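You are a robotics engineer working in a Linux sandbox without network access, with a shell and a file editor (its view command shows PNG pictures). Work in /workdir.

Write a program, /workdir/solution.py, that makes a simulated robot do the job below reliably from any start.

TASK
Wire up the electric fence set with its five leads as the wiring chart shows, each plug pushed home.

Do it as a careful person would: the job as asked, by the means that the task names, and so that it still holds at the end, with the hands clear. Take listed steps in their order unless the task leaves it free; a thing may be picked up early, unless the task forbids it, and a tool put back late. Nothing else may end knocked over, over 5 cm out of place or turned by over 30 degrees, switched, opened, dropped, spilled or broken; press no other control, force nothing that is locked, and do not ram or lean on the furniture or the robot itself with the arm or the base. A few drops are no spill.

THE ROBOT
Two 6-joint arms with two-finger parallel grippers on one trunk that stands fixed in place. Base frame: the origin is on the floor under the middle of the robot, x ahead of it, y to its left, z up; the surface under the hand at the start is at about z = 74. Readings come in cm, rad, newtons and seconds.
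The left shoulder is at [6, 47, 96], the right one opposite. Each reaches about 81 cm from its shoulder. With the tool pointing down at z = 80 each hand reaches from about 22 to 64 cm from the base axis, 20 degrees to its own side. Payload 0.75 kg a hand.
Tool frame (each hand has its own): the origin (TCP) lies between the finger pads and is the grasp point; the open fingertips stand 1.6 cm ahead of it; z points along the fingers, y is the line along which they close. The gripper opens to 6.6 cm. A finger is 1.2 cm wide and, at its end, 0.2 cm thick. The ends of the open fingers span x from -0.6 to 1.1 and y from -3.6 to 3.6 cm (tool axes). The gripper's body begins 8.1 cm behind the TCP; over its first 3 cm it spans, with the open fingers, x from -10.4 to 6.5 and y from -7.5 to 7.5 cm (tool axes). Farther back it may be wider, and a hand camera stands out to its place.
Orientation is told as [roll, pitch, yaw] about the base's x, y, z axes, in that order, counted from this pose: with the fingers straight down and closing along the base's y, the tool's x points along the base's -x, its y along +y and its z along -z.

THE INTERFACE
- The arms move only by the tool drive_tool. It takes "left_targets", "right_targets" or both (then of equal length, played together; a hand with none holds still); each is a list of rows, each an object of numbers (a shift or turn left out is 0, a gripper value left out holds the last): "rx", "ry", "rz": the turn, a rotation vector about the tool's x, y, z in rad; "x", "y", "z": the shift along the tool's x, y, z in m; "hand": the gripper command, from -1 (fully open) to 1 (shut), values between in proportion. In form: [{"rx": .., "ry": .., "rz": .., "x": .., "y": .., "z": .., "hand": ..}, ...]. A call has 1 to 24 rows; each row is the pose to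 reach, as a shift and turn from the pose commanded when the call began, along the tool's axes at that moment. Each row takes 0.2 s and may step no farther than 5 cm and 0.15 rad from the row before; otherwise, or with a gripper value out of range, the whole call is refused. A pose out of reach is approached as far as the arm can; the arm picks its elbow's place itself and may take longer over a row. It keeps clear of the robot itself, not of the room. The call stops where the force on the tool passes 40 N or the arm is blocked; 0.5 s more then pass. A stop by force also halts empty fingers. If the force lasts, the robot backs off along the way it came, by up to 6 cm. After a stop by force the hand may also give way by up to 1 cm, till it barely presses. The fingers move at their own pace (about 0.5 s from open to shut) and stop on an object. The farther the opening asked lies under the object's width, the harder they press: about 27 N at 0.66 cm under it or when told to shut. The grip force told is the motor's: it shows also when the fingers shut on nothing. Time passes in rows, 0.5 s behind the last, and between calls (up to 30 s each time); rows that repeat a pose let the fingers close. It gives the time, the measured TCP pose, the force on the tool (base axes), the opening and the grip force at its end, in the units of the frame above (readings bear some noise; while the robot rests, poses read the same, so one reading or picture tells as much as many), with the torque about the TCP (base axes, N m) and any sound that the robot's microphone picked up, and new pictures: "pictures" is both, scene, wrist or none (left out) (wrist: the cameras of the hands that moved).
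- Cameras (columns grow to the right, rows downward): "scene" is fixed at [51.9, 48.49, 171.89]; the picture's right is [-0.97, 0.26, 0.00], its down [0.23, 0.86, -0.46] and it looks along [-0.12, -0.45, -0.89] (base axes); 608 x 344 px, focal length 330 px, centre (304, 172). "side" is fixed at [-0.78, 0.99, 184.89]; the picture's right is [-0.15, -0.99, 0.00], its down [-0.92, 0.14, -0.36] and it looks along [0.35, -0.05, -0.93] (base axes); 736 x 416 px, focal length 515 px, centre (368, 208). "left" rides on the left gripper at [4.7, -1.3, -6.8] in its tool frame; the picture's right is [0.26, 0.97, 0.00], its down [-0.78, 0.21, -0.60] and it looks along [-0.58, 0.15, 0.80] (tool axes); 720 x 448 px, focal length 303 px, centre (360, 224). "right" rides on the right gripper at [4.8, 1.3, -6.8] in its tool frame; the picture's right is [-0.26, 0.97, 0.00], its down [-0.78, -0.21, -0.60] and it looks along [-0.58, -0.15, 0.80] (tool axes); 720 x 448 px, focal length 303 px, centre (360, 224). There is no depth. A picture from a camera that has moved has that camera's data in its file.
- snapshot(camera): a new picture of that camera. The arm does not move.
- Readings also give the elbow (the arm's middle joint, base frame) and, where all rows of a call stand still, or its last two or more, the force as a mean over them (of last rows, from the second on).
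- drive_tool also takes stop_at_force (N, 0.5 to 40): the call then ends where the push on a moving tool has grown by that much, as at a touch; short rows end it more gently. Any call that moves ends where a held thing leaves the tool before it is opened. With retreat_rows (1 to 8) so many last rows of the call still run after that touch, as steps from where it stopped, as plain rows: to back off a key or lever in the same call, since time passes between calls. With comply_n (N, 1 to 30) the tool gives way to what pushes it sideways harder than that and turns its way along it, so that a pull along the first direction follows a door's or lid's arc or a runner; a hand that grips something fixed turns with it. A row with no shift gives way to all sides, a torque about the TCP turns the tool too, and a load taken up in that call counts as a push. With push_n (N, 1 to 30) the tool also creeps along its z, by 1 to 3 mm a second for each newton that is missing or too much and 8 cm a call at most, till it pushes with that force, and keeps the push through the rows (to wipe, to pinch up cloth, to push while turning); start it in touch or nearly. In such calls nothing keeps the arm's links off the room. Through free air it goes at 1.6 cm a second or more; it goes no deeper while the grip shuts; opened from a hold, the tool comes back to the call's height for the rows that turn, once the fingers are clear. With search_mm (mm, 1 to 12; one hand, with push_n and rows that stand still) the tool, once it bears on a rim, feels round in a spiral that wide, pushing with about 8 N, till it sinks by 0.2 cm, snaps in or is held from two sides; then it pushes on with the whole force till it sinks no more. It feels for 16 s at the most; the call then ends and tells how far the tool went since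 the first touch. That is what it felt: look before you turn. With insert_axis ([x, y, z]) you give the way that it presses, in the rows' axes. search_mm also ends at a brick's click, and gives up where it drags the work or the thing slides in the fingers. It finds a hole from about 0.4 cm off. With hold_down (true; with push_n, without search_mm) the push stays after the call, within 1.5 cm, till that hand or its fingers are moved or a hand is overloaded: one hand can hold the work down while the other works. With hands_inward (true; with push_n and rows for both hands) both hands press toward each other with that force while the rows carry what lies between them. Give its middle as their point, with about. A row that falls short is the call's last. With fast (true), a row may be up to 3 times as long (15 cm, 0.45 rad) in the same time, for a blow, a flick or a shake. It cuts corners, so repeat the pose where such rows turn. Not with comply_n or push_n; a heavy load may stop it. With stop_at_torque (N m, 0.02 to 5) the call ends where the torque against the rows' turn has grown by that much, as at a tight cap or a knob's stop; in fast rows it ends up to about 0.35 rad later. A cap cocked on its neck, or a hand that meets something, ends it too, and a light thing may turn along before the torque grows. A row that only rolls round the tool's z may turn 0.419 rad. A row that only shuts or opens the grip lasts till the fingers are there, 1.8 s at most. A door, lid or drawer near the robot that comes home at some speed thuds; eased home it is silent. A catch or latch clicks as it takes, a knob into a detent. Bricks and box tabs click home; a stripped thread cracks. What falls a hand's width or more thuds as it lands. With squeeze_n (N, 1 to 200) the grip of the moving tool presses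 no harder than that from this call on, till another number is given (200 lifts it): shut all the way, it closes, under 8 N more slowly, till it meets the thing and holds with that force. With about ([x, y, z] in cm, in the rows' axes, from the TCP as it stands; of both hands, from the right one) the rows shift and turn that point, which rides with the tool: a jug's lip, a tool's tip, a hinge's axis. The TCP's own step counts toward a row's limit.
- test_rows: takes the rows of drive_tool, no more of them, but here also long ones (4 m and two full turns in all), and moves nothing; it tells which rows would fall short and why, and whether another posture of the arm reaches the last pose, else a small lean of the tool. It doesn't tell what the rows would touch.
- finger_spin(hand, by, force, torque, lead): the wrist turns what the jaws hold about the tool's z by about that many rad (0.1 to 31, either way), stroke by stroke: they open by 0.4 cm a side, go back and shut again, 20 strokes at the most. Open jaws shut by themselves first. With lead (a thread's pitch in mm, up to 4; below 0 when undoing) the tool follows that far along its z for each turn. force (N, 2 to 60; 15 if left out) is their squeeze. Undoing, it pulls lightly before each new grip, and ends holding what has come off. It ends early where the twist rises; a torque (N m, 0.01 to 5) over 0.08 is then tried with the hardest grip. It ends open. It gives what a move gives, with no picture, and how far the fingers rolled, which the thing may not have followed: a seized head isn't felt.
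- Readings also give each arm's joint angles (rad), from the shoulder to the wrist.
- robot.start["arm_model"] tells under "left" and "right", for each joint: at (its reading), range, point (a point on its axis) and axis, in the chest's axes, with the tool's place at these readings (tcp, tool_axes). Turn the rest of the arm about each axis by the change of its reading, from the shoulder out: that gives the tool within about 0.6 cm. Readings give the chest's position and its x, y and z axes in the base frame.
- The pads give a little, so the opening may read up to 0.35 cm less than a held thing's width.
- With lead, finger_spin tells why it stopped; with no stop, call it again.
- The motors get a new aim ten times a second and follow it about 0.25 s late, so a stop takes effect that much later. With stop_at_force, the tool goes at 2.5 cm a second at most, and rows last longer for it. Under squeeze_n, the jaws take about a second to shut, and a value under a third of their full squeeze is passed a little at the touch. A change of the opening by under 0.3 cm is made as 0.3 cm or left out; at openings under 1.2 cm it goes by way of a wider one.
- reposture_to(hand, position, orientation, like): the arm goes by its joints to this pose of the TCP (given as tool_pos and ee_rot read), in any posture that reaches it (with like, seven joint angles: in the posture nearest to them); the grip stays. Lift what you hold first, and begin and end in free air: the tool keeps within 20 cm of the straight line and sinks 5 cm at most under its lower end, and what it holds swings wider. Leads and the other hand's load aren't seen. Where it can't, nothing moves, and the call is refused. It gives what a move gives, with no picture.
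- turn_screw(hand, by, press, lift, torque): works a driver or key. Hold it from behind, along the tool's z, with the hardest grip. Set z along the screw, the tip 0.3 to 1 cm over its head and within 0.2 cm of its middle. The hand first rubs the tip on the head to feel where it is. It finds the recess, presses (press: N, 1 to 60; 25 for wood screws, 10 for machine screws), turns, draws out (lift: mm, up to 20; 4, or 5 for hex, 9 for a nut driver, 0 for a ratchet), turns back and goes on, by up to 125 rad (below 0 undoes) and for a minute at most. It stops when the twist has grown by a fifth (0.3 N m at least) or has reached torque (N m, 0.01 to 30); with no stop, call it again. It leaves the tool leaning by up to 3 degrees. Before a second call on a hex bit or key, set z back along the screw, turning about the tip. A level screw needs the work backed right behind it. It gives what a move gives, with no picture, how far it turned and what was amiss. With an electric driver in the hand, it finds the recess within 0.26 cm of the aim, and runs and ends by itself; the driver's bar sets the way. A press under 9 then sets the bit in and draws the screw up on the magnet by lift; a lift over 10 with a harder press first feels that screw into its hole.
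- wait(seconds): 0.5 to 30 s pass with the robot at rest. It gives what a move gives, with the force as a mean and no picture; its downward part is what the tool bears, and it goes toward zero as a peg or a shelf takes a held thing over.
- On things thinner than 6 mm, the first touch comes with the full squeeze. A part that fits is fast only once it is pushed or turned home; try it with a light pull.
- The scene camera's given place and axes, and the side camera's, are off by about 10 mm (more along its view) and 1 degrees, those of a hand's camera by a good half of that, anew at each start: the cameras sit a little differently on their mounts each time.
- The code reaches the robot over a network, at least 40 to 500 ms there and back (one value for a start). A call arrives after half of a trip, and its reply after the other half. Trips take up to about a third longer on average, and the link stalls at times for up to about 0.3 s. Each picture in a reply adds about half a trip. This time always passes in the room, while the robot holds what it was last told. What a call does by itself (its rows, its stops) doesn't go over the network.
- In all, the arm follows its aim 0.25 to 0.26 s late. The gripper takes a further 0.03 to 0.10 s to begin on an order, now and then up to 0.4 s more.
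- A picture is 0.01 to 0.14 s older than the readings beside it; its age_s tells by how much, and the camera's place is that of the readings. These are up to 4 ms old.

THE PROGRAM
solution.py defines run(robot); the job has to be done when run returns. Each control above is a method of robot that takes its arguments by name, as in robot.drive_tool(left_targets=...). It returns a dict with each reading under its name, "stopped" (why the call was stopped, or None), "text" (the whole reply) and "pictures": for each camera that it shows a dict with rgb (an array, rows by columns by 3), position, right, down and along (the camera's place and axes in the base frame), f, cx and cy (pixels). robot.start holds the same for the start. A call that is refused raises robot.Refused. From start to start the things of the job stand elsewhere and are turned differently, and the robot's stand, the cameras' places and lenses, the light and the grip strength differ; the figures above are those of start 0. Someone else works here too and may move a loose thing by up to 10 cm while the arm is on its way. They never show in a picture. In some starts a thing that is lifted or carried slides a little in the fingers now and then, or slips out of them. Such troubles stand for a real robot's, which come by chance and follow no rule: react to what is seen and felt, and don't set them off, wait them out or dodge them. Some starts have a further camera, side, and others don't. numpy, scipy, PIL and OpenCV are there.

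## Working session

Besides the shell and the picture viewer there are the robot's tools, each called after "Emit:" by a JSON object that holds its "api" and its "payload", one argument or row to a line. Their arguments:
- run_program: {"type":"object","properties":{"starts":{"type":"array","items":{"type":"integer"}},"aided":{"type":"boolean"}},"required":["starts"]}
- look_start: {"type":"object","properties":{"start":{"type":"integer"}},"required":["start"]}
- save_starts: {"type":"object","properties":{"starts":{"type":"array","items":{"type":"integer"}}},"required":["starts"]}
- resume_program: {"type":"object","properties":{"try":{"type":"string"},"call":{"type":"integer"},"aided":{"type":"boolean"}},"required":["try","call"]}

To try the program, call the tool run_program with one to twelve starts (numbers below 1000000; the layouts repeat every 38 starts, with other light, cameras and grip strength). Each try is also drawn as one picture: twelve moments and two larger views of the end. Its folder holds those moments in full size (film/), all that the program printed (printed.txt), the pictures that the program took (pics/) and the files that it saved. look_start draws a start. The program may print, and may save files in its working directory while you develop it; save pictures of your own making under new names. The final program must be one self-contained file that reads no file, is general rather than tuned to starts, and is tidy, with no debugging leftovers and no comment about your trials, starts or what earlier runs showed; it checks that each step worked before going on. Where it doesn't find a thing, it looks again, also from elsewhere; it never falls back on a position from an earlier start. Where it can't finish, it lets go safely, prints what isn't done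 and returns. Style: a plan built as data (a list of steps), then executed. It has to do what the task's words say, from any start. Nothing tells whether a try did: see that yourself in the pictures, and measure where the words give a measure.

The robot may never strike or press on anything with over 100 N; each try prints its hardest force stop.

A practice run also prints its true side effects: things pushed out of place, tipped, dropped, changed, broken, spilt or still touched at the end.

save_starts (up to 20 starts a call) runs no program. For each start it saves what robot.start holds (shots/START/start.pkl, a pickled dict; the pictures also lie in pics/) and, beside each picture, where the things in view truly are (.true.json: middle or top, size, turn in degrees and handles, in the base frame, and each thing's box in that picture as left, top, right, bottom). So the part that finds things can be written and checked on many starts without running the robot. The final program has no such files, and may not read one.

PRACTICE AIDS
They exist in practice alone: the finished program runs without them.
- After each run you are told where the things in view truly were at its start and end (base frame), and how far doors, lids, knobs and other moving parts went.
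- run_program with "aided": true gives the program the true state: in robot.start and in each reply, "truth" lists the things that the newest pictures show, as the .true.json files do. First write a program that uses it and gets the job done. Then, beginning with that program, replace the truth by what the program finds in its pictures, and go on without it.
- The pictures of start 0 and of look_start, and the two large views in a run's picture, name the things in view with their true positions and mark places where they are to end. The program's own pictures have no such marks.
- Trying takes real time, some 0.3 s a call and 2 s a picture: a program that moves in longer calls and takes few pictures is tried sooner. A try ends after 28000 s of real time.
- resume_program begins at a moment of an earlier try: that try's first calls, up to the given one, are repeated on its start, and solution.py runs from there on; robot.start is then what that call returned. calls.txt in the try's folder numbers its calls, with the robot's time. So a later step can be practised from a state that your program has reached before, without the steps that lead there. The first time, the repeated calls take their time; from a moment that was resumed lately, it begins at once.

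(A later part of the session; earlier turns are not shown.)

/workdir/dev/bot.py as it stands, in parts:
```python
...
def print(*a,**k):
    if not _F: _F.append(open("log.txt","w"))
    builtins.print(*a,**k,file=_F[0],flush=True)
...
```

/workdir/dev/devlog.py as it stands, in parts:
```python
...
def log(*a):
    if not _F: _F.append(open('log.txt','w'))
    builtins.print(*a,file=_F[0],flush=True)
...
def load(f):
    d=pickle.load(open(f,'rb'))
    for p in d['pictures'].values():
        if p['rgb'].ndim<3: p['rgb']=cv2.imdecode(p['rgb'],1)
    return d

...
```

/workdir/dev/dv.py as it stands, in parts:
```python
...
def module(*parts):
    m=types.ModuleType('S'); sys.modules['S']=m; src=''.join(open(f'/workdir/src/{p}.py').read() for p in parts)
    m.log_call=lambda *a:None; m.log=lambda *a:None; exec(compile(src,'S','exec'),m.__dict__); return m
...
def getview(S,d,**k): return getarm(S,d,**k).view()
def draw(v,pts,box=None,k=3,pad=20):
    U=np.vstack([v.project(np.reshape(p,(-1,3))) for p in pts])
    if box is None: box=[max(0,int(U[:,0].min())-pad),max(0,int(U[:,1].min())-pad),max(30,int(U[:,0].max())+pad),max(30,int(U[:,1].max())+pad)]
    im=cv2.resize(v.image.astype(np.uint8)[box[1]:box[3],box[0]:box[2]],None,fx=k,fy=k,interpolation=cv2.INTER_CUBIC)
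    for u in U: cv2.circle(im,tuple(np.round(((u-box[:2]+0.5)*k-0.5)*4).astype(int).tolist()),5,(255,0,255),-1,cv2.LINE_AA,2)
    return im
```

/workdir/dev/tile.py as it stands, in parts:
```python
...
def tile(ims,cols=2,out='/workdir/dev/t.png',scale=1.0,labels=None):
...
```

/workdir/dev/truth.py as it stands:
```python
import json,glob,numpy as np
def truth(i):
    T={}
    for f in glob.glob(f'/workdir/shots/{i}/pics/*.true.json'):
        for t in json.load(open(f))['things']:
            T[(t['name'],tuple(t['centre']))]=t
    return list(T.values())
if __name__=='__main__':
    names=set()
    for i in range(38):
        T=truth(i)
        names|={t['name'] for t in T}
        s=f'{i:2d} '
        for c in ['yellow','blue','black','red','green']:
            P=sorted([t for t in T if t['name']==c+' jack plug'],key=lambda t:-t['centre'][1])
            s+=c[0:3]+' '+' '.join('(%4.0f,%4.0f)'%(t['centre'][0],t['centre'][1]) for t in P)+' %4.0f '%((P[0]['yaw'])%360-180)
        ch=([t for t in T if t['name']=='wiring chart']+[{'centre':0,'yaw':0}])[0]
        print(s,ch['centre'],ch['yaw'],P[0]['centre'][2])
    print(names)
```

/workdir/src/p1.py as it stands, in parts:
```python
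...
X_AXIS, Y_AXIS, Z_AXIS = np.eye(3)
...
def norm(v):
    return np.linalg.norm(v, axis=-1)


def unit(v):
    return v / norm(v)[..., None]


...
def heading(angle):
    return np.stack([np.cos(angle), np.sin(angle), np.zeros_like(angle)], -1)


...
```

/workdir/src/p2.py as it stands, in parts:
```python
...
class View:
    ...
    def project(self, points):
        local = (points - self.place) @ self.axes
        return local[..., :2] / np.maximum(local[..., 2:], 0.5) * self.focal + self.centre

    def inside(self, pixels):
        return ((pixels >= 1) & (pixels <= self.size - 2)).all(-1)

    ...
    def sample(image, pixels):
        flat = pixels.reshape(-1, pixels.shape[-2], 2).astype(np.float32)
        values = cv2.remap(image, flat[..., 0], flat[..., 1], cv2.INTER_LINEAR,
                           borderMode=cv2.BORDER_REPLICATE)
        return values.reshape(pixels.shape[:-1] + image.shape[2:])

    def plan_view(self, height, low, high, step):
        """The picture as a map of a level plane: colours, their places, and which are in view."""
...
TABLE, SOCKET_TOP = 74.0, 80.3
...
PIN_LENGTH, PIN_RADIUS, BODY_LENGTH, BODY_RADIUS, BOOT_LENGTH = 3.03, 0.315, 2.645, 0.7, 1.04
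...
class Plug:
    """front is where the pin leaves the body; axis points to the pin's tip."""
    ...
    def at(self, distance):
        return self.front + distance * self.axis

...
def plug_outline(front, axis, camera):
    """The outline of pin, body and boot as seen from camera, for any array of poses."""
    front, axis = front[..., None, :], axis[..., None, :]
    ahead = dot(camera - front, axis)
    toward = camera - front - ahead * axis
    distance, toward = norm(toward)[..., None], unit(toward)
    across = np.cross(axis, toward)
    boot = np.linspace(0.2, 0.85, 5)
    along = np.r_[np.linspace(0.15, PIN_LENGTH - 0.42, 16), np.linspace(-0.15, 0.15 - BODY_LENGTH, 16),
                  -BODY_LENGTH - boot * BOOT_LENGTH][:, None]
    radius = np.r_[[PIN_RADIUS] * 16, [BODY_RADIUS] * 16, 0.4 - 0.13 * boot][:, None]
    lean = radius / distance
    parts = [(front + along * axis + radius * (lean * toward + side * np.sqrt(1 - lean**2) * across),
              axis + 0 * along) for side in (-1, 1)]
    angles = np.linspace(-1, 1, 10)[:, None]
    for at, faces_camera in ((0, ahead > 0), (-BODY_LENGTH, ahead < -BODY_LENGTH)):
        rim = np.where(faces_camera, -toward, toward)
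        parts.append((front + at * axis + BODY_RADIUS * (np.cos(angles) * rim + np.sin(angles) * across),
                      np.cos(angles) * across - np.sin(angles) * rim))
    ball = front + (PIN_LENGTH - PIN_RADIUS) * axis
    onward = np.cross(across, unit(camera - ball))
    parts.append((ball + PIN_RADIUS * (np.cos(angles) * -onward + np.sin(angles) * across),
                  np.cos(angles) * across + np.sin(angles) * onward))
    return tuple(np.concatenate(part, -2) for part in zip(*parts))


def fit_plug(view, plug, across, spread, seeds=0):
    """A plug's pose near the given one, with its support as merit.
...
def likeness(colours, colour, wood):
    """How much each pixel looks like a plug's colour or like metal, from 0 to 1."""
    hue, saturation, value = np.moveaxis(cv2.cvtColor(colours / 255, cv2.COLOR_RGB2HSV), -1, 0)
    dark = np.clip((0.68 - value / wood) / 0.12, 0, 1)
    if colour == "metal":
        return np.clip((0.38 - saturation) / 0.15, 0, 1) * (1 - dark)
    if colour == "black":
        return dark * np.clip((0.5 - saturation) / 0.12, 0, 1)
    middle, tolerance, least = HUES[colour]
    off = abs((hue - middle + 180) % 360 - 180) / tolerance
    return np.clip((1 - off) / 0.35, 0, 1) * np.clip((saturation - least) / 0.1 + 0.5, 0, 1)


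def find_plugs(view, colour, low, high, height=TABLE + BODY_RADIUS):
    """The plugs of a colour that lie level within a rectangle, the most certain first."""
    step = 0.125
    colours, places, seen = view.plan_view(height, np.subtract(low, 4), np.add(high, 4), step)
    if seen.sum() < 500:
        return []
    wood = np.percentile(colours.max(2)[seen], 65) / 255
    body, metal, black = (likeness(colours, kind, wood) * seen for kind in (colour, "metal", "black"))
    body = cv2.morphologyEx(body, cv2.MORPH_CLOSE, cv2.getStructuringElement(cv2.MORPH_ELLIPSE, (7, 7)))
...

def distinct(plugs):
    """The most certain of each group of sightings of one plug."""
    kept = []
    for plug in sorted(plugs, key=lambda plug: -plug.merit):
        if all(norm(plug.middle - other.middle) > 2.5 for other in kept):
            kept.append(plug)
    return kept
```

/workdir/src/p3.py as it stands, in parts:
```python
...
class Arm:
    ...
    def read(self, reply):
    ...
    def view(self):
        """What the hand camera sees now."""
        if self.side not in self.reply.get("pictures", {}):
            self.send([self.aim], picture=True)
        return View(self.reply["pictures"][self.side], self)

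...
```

View /workdir/dev/t.png

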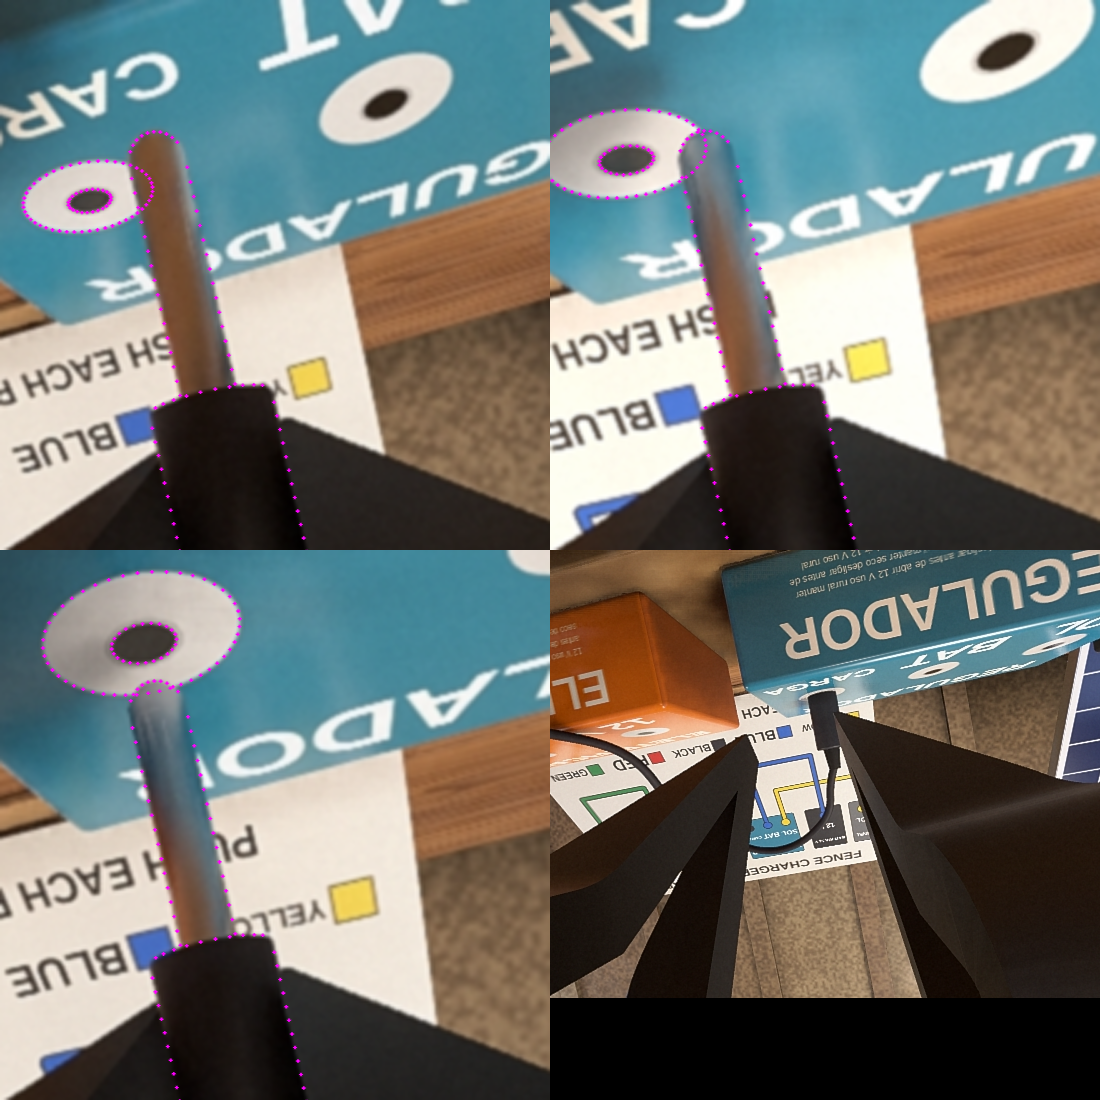

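```bash
cd /workdir/dev && cat c9.py; cat c7.py | head -30; ls ../runs/019_start1/d ../runs/020_start6/d; ls ../shots/0 ../shots/0/pics
```

```text
from dv import *
import truth
S=module('p1','p2','p3'); ims=[]; M=[]
for s in [1,3,7,11,13,14,19,22,26,31,35,37]:
    TT=[t for t in truth.truth(s) if 'plug' in t['name']]; V=[getview(S,f'/workdir/runs/019_start{s}/d/{n:04d}.pkl') for n in(1,2,3)]; sx=max(t['centre'][0] for t in TT)+8
    out=''
    for c in('yellow','blue','black'):
        P=S.distinct([p for v in V for p in S.find_plugs(v,c,(sx-30,-68),(sx-3,48))]); out+=f' {c} '+' '.join('%.2f(%.1f)'%(p.merit,min(S.norm(p.at(-.33)-t['centre']) for t in TT if c in t['name'])) for p in P)
    print(s,out)
from dv import *
S=module('p1','p2','p3'); cal=pickle.load(open('/tmp/cal.pkl','rb'))
T=[];ims=[];t0=time.time();nv=0
import truth
for s,(mount,board,tw) in cal.items():
    TT=[t for t in truth.truth(s) if 'plug' in t['name']]
    for n in (2,3,4,5,8,9,10,11):
        d=load(f'/workdir/runs/020_start{s}/d/{n:04d}.pkl'); h=d['side']; v=getview(S,d,mount=mount[h],twist=tw[h]); nv+=1
        for c in('yellow','blue','black','red','green'):
            P=S.find_plugs(v,c,(board[0]-30,-68),(board[0]-5,48)); tt=[t for t in TT if t['name'].startswith(c)]; used=[]
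            for p in P:
                e=[p.at(-0.33)-t['centre'] for t in tt]; k=np.argmin(S.norm(np.array(e)))
                if S.norm(e[k])>3: print('FALSE',s,n,c,p.middle,round(p.merit,2)); ims.append(draw(v,[S.plug_outline(p.front,p.axis,v.place)[0]],k=2)); continue
                used.append(k); ang=np.degrees(np.arctan2(p.axis[1],p.axis[0])); tr=90 if tt[k]['centre'][1]==max(t['centre'][1] for t in tt) else -90
                T.append(np.r_[e[k],(ang-(tr+tt[k]['yaw']-180)+180)%360-180,p.merit])
                if abs(T[-1][3])>8: print('ANG',s,n,c,T[-1]); ims.append(draw(v,[S.plug_outline(p.front,p.axis,v.place)[0]],k=2))
            for k,t in enumerate(tt):
                u=v.project(np.array(t['centre'])+[[0,-3,0],[0,3,0]])
                if k not in used and v.inside(u).all() and u[:,1].max()<160 and u[:,1].min()>8: print('MISS',s,n,c); ims.append(draw(v,[np.array(t['centre'])+[[0,-3,0],[0,3,0]]],k=2))
T=np.array(T); print(len(T),T.mean(0),T.std(0),np.percentile(T[:,4],[0,5,20]),(time.time()-t0)/nv)
if ims: tile(ims,6)
../runs/019_start1/d:
0001.pkl
0002.pkl
0003.pkl

../runs/020_start6/d:
0001.pkl
0002.pkl
0003.pkl
0004.pkl
0005.pkl
0007.pkl
0008.pkl
0009.pkl
0010.pkl
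0011.pkl
../shots/0:
pics
start.pkl

../shots/0/pics:
000_left.json
000_left.png
000_left.true.json
000_right.json
000_right.png
000_right.true.json
000_scene.json
000_scene.png
000_scene.true.json
000_side.json
000_side.png
000_side.true.json
```

```bash
cd /workdir/dev && cat > f2.py <<'E'
from dv import *
import truth
S=module('p1','p2','p3'); R={c:[] for c in('yellow','blue','black','red','green')}
for s in range(38):
    d=pickle.load(open(f'/workdir/shots/{s}/start.pkl','rb')); TT=[t for t in truth.truth(s) if 'plug' in t['name']]
    for h in('left','right'):
        v=getview(S,d,h=h); colours,places,seen=v.plan_view(74.7,(22,-60),(45,45),0.3); wood=np.median(colours[seen],0); wv=np.percentile(colours.max(2)[seen],65)
        for t in TT:
            c=t['name'].split()[0]; m=np.array(t['centre'])
            if not v.inside(v.project(m)): continue
            P=S.find_plugs(v,c,m[:2]-2.5,m[:2]+2.5)
            if not P or P[0].merit<0.6: continue
            p=P[0]; side=np.cross(S.Z_AXIS,p.axis); pts=np.array([p.at(a)+b*side for a in np.linspace(-2.3,-.3,7) for b in(-.4,-.2,0,.2,.4)])
            col=np.median(v.sample(v.image,v.project(pts)[None])[0],0); hsv=cv2.cvtColor((col/255).astype(np.float32)[None,None],cv2.COLOR_RGB2HSV)[0,0]
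            R[c].append(np.r_[hsv[0],hsv[1],col.max()/wv,col,wood])
pickle.dump(R,open('/tmp/col.pkl','wb'))
for c,r in R.items():
    r=np.array(r); r[:,0]=np.where(r[:,0]>300,r[:,0]-360,r[:,0]); print(c,len(r)); print(np.percentile(r[:,:6],[0,5,50,95,100],axis=0))
E
python f2.py
```

```text
yellow 66
[[ 41.93   0.23   1.07 198.14 156.07  43.08]
 [ 43.84   0.41   1.19 215.01 182.86  47.87]
 [ 49.21   0.68   1.38 247.33 214.17  77.59]
 [ 59.15   0.78   1.52 254.79 249.51 148.65]
 [ 61.34   0.81   1.57 254.87 254.29 195.78]]
blue 43
[[217.95   0.41   0.82  48.82  72.79 128.  ]
 [218.52   0.5    0.94  64.04  99.57 168.42]
 [220.21   0.6    1.12  78.6  119.06 198.67]
 [221.81   0.64   1.28 104.76 151.03 240.36]
 [222.39   0.66   1.32 144.6  182.01 246.41]]
black 19
[[-25.78   0.04   0.34  59.71  50.92  47.12]
 [-24.22   0.04   0.36  62.    57.79  54.02]
 [ 14.73   0.09   0.42  74.45  69.5   70.59]
 [ 47.23   0.2    0.45  87.69  83.21  84.07]
 [264.91   0.21   0.47 102.56  94.12  89.13]]
red 49
[[  2.27   0.65   1.   148.98  43.62  33.68]
 [  2.49   0.66   1.07 179.24  58.27  49.46]
 [  3.92   0.72   1.25 220.81  73.1   62.41]
 [  5.23   0.76   1.32 252.46  93.1   80.32]
 [  6.13   0.8    1.32 253.82 101.22  88.77]]
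green 73
[[111.2    0.38   0.64  55.07 110.19  57.74]
 [117.07   0.42   0.72  61.84 120.99  65.75]
 [126.47   0.48   0.8   75.17 143.94  83.23]
 [134.39   0.52   0.95  92.6  175.31 104.88]
 [135.67   0.56   0.98 108.9  199.06 115.48]]
```

```bash
cd /workdir && python - <<'E'
s=open('src/p2.py').read()
s=s.replace("        return dark * np.clip((0.5 - saturation) / 0.12, 0, 1)","        return dark * np.clip((0.38 - saturation) / 0.1, 0, 1)")
a=s.index('def find_plugs'); b=s.index('def distinct')
s=s[:a]+'''def find_plugs(view, colour, low, high, floor=TABLE):
    """The plugs of a colour within a rectangle, the most certain first.

    A plug lies level on the floor, or its cord holds it up at a slant with the pin on the floor.
    """
    step, height = 0.125, floor + BODY_RADIUS
    colours, places, seen = view.plan_view(height, np.subtract(low, 5), np.add(high, 5), step)
    if seen.sum() < 500:
        return []
    wood = np.percentile(colours.max(2)[seen], 65) / 255
    body, metal, black = (likeness(colours, kind, wood) * seen for kind in (colour, "metal", "black"))
    body = cv2.morphologyEx(body, cv2.MORPH_CLOSE, cv2.getStructuringElement(cv2.MORPH_ELLIPSE, (7, 7)))

    def colour_merit(fronts, axes):
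        sides = unit(np.cross(fronts - view.place, axes))

        def mean(image, alongs, acrosses=(0,)):
            along, across = np.array(list(itertools.product(alongs, acrosses))).T[..., None]
            rays = fronts[:, None] + along * axes[:, None] + across * sides[:, None] - view.place
            spots = view.place + rays * (height - view.place[2]) / np.minimum(rays[..., 2:], -0.1)
            return view.sample(image, (spots - places[0, 0])[..., 1::-1] / step).mean(1)

        length, pin = np.linspace(-2.4, -0.25, 6), np.linspace(0.9, 2.7, 6)
        fill = mean(body, length, (-0.45, 0, 0.45)) - mean(body, length, (-1.2, 1.2))
        ends = mean(metal, pin) - mean(metal, pin, (-0.8, 0.8)) - mean(body, pin)
        in_view = mean(seen.astype(np.float32), np.linspace(-3, 2, 6), (-0.7, 0.7)) > 0.7
        return (fill + 0.5 * ends + 0.2 * mean(black, (-3.0, -3.3))) * (in_view & (fill > 0.45) & (ends > 0.1))

    blob = cv2.GaussianBlur(body, (0, 0), 0.45 / step) - cv2.GaussianBlur(body, (0, 0), 1.2 / step)
    within = ((places[..., :2] >= low) & (places[..., :2] <= high)).all(-1)
    peaks = np.argwhere((blob == cv2.dilate(blob, np.ones((17, 17)))) & (blob > 0.25) & within)
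    turn, slide, sway = (grid.reshape(-1, 1) for grid in np.meshgrid(
        np.radians(np.arange(0, 360, 6)), np.linspace(-0.9, 0.9, 7), [-0.15, 0, 0.15]))
    plugs = []
    for peak, dip in itertools.product(peaks[np.argsort(-blob[tuple(peaks.T)])[:6]], (0, 0.45, 0.9)):
        ray = places[tuple(peak)] - view.place
        axes = np.cos(dip) * heading(turn[:, 0]) - np.sin(dip) * Z_AXIS
        sides = unit(np.cross(ray, axes))
        middle = places[tuple(peak)] + ray / ray[2] * max(0, 4 * np.sin(dip) - 0.4)
        fronts = middle + (slide + BODY_LENGTH / 2) * axes + sway * sides
        merit = colour_merit(fronts, axes)
        best = merit.argmax()
        if merit[best] > 0:
            spread = (0.4, 0.3, 0.3 + 1.2 * dip, 0.12, 0.06 + 0.25 * dip)
            plug = fit_plug(view, Plug(fronts[best], axes[best]), sides[best], spread, 1)
            merit = colour_merit(plug.front[None], plug.axis[None])[0]
            log("     candidate", colour, plug.middle, plug.axis, "dip", dip, "colour %.2f support %.2f" % (merit, plug.merit))  #D
            if plug.merit > 0.3:
                plugs.append(Plug(plug.front, plug.axis, (plug.merit - 0.03 * (dip > 0)) * merit))
    return distinct(plugs)


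'''+s[b:]
s=s.replace("if all(norm(plug.middle - other.middle) > 2.5 for other in kept):","if all(norm((plug.middle - other.middle) * [1, 1, 0.3]) > 2.5 for other in kept):")
open('src/p2.py','w').write(s)
E
cd dev; cat > f3.py <<'E'
from dv import *
S=module('p1','p2','p3'); ims=[]; S.log=print; np.set_printoptions(precision=2,suppress=True)
for n in (163,164,165,166):
    try: v=getview(S,f'../runs/021_start0/d/{n:04d}.pkl')
    except FileNotFoundError: continue
    t=time.time(); P=S.find_plugs(v,'black',(20,-70),(48,55)); print(n,time.time()-t,[(p.middle,p.axis,round(p.merit,2)) for p in P])
    ims.append(draw(v,[S.plug_outline(p.front,p.axis,v.place)[0] for p in P]+[np.array([40.6,-17.8,76])],box=[0,0,720,300],k=1))
tile(ims,2)
E
python f3.py
```

```text
     candidate black [ 43.17 -18.29  74.4 ] [-0.98 -0.2   0.08] dip 0 colour 1.33 support 0.40
     candidate black [ 42.49 -17.86  75.98] [-0.73 -0.39 -0.56] dip 0.45 colour 1.31 support 0.40
     candidate black [ 41.15 -17.45  77.95] [ 0.2  -0.31 -0.93] dip 0.9 colour 0.00 support 0.35
     candidate black [46.46 36.89 75.32] [-0.22 -0.98  0.  ] dip 0 colour 0.00 support 0.53
     candidate black [45.85 35.88 76.73] [ 0.3   0.65 -0.7 ] dip 0.45 colour -0.00 support 0.75
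     candidate black [45.42 34.84 77.56] [ 0.31  0.66 -0.69] dip 0.9 colour -0.00 support 0.76
     candidate black [45.3  29.   75.07] [-0.06 -1.    0.07] dip 0 colour 0.00 support 0.49
     candidate black [44.83 28.47 76.12] [-0.01 -1.   -0.04] dip 0.45 colour 0.00 support 0.49
     candidate black [44.56 27.8  76.67] [ 0.37 -0.09 -0.92] dip 0.9 colour 0.00 support 0.50
     candidate black [43.2   4.39 76.48] [ 0.41  0.44 -0.8 ] dip 0.9 colour -0.00 support 0.59
163 0.9614813327789307 [(array([ 43.17, -18.29,  74.4 ]), array([-0.98, -0.2 ,  0.08]), np.float64(0.54)), (array([46.46, 36.89, 75.32]), array([-0.22, -0.98,  0.  ]), np.float64(0.0)), (array([45.3 , 29.  , 75.07]), array([-0.06, -1.  ,  0.07]), np.float64(0.0)), (array([43.2 ,  4.39, 76.48]), array([ 0.41,  0.44, -0.8 ]), np.float64(-0.0))]
     candidate black [ 43.19 -18.22  74.36] [-0.97 -0.22  0.09] dip 0 colour 1.28 support 0.39
     candidate black [ 42.54 -17.88  75.85] [-0.73 -0.39 -0.56] dip 0.45 colour 1.28 support 0.39
     candidate black [ 42.07 -17.5   77.25] [-0.7  -0.39 -0.6 ] dip 0.9 colour 1.19 support 0.35
     candidate black [46.39 35.94 75.09] [-0.23 -0.97 -0.03] dip 0 colour 0.00 support 0.45
     candidate black [45.9  34.88 76.35] [ 0.28  0.81 -0.52] dip 0.45 colour 0.00 support 0.41
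     candidate black [45.4  33.09 76.91] [ 0.25  0.69 -0.68] dip 0.9 colour 0.00 support 0.21
     candidate black [45.49 30.26 74.61] [ 0.11  0.99 -0.02] dip 0 colour 0.00 support 0.49
     candidate black [45.11 29.97 75.55] [ 0.27  0.79 -0.55] dip 0.45 colour -0.00 support 0.53
     candidate black [44.53 28.66 76.83] [ 0.34  0.53 -0.78] dip 0.9 colour 0.00 support 0.55
     candidate black [43.48  4.05 75.96] [ 0.38  0.57 -0.72] dip 0.9 colour -0.00 support 0.64
164 0.9177215099334717 [(array([ 43.19, -18.22,  74.36]), array([-0.97, -0.22,  0.09]), np.float64(0.5)), (array([46.39, 35.94, 75.09]), array([-0.23, -0.97, -0.03]), np.float64(0.0)), (array([45.49, 30.26, 74.61]), array([ 0.11,  0.99, -0.02]), np.float64(0.0)), (array([43.48,  4.05, 75.96]), array([ 0.38,  0.57, -0.72]), np.float64(-0.0))]
     candidate black [44.24 23.13 74.21] [-0.39 -0.92  0.03] dip 0 colour 0.00 support 0.31
     candidate black [43.55 22.59 74.29] [-0.16 -0.97 -0.19] dip 0.45 colour -0.00 support 0.39
     candidate black [43.15 20.17 75.89] [ 0.48  0.67 -0.57] dip 0.9 colour -0.00 support 0.50
165 0.3827202320098877 [(array([44.24, 23.13, 74.21]), array([-0.39, -0.92,  0.03]), np.float64(0.0)), (array([43.15, 20.17, 75.89]), array([ 0.48,  0.67, -0.57]), np.float64(-0.0))]
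     candidate black [ 42.93 -18.42  74.57] [-0.97 -0.25  0.06] dip 0 colour 1.26 support 0.39
     candidate black [ 42.48 -18.04  76.08] [-0.8  -0.38 -0.46] dip 0.45 colour 1.33 support 0.40
     candidate black [ 41.32 -17.72  78.06] [ 0.14 -0.28 -0.95] dip 0.9 colour 0.00 support 0.36
     candidate black [46.5  35.87 75.12] [-0.21 -0.98 -0.06] dip 0 colour 0.00 support 0.47
     candidate black [46.07 35.21 76.49] [ 0.23  0.69 -0.68] dip 0.45 colour -0.00 support 0.54
     candidate black [45.62 33.88 77.74] [ 0.27  0.67 -0.7 ] dip 0.9 colour -0.00 support 0.67
     candidate black [43.61  4.32 75.86] [ 0.34  0.48 -0.81] dip 0.9 colour -0.00 support 0.66
     candidate black [42.59  2.97 78.67] [ 0.29  0.06 -0.95] dip 0.9 colour -0.00 support 0.63
166 0.7431070804595947 [(array([ 42.48, -18.04,  76.08]), array([-0.8 , -0.38, -0.46]), np.float64(0.5)), (array([46.5 , 35.87, 75.12]), array([-0.21, -0.98, -0.06]), np.float64(0.0)), (array([43.61,  4.32, 75.86]), array([ 0.34,  0.48, -0.81]), np.float64(-0.0))]S:424: RuntimeWarning: invalid value encountered in sqrt
```

View /workdir/dev/t.png

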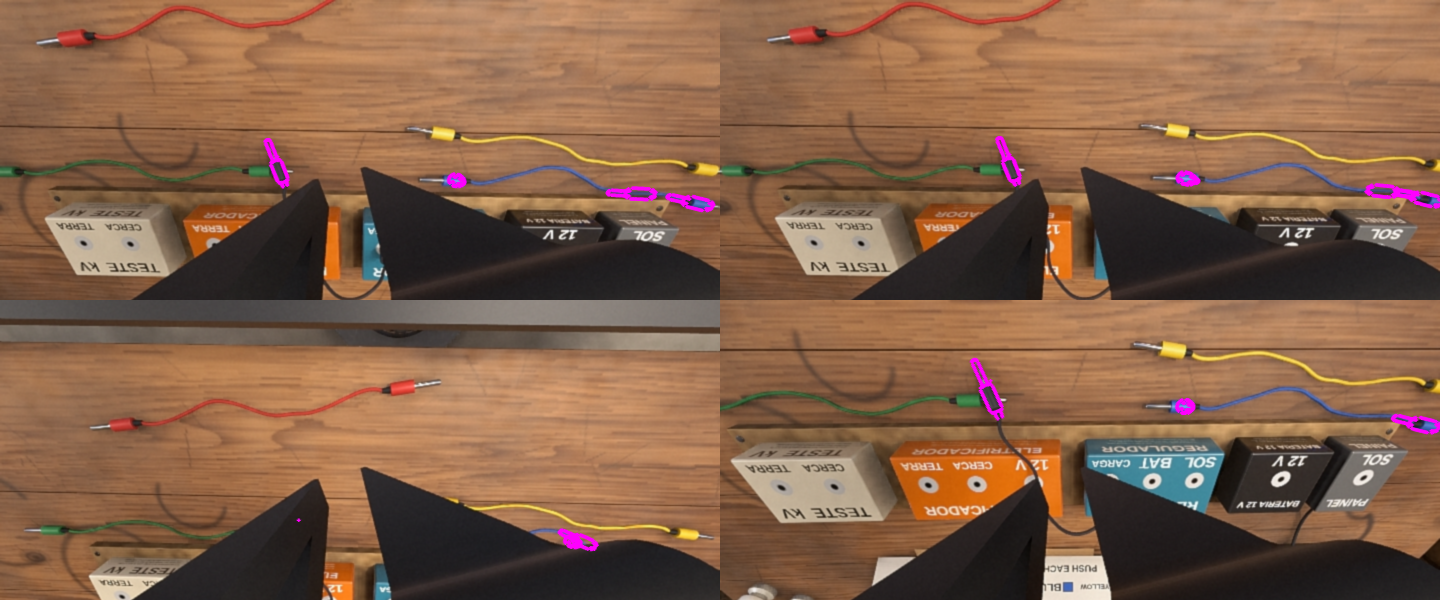

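```bash
cd /workdir && python - <<'E'
s=open('src/p2.py').read()
s=s.replace("lean = radius / distance","lean = np.minimum(radius / distance, 1)")
s=s.replace("            if plug.merit > 0.3:\n","            if plug.merit > 0.27 and merit > 0:\n")
open('src/p2.py','w').write(s)
E
cd dev; cat > f4.py <<'E'
from dv import *
import truth
S=module('p1','p2','p3'); cal=pickle.load(open('/tmp/cal.pkl','rb')); np.set_printoptions(precision=2,suppress=True)
T=[];ims=[];t0=time.time();nv=0
for s,(mount,board,tw) in cal.items():
    TT=[t for t in truth.truth(s) if 'plug' in t['name']]
    for n in (2,3,4,8,9,10):
        d=load(f'/workdir/runs/020_start{s}/d/{n:04d}.pkl'); h=d['side']; v=getview(S,d,mount=mount[h],twist=tw[h]); nv+=1
        for c in('yellow','blue','black','red','green'):
            P=S.find_plugs(v,c,(board[0]-30,-68),(board[0]-3.5,55)); tt=[t for t in TT if t['name'].startswith(c)]; used=[]
            for p in P:
                e=[p.at(-0.33)-t['centre'] for t in tt]; k=np.argmin(S.norm(np.array(e)))
                if S.norm(e[k])>4: print('FALSE',s,n,c,p.middle,round(p.merit,2)); ims.append(draw(v,[S.plug_outline(p.front,p.axis,v.place)[0]],k=2)); continue
                used.append(k); ang=np.degrees(np.arctan2(p.axis[1],p.axis[0])); tr=90 if tt[k]['centre'][1]==max(t['centre'][1] for t in tt) else -90
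                T.append(np.r_[e[k],(ang-(tr+tt[k]['yaw']-180)+180)%360-180,p.merit,p.axis[2]])
                if abs(T[-1][3])>10 or abs(p.axis[2])>0.2: print('ANG',s,n,c,T[-1]); ims.append(draw(v,[S.plug_outline(p.front,p.axis,v.place)[0]],k=2))
            for k,t in enumerate(tt):
                u=v.project(np.array(t['centre'])+[[0,-3,0],[0,3,0]])
                if k not in used and v.inside(u).all() and u[:,1].max()<160 and u[:,1].min()>8: print('MISS',s,n,c); ims.append(draw(v,[np.array(t['centre'])+[[0,-3,0],[0,3,0]]],k=2))
T=np.array(T); print(len(T),T.mean(0),T.std(0),np.percentile(T[:,4],[0,5,20]),(time.time()-t0)/nv)
if ims: tile(ims,8)
E
ls /tmp/cal.pkl && python f4.py | tail -50
```

```text
/tmp/cal.pkl
ANG 11 2 blue [  0.73  -2.01  -0.19 173.79   0.43  -0.02]
ANG 11 3 yellow [-0.48 -0.29  1.64 43.38  0.43 -0.77]
ANG 11 8 black [ -0.08   0.91   1.36 -20.47   0.44  -0.68]
ANG 11 8 red [ -0.89   2.3    2.23 -64.51   0.7   -0.84]
ANG 11 10 green [ -0.37   2.38   2.74 -78.73   0.4   -0.98]
ANG 13 9 red [ -0.18   1.56   1.47 -78.31   0.71  -0.9 ]
ANG 22 8 green [ -0.5    1.81   1.97 -77.48   0.55  -0.89]
ANG 22 9 green [  0.58  -0.44  -0.39 -64.75   0.82  -0.97]
ANG 26 2 yellow [-1.44 -2.01  1.98 72.71  0.71 -0.84]
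ANG 26 3 yellow [-0.74 -2.07  2.4  57.49  0.56 -0.96]
FALSE 26 10 red [ 40.08 -12.96  78.94] 0.45
ANG 35 2 yellow [-1.29 -2.29  2.05 97.54  0.49 -0.95]
ANG 35 3 yellow [-0.23 -0.75  1.18 73.73  0.41 -0.98]
ANG 35 9 green [  0.06  -0.05  -0.91 -11.3    0.87  -0.48]
ANG 6 3 blue [ 0.16 -0.49  0.47 12.73  0.79 -0.87]
166 [ 0.18  0.09 -0.06  1.    0.77 -0.05] [ 0.46  0.72  0.53 22.42  0.15  0.24] [0.32 0.47 0.63] 1.5555563039249845
```

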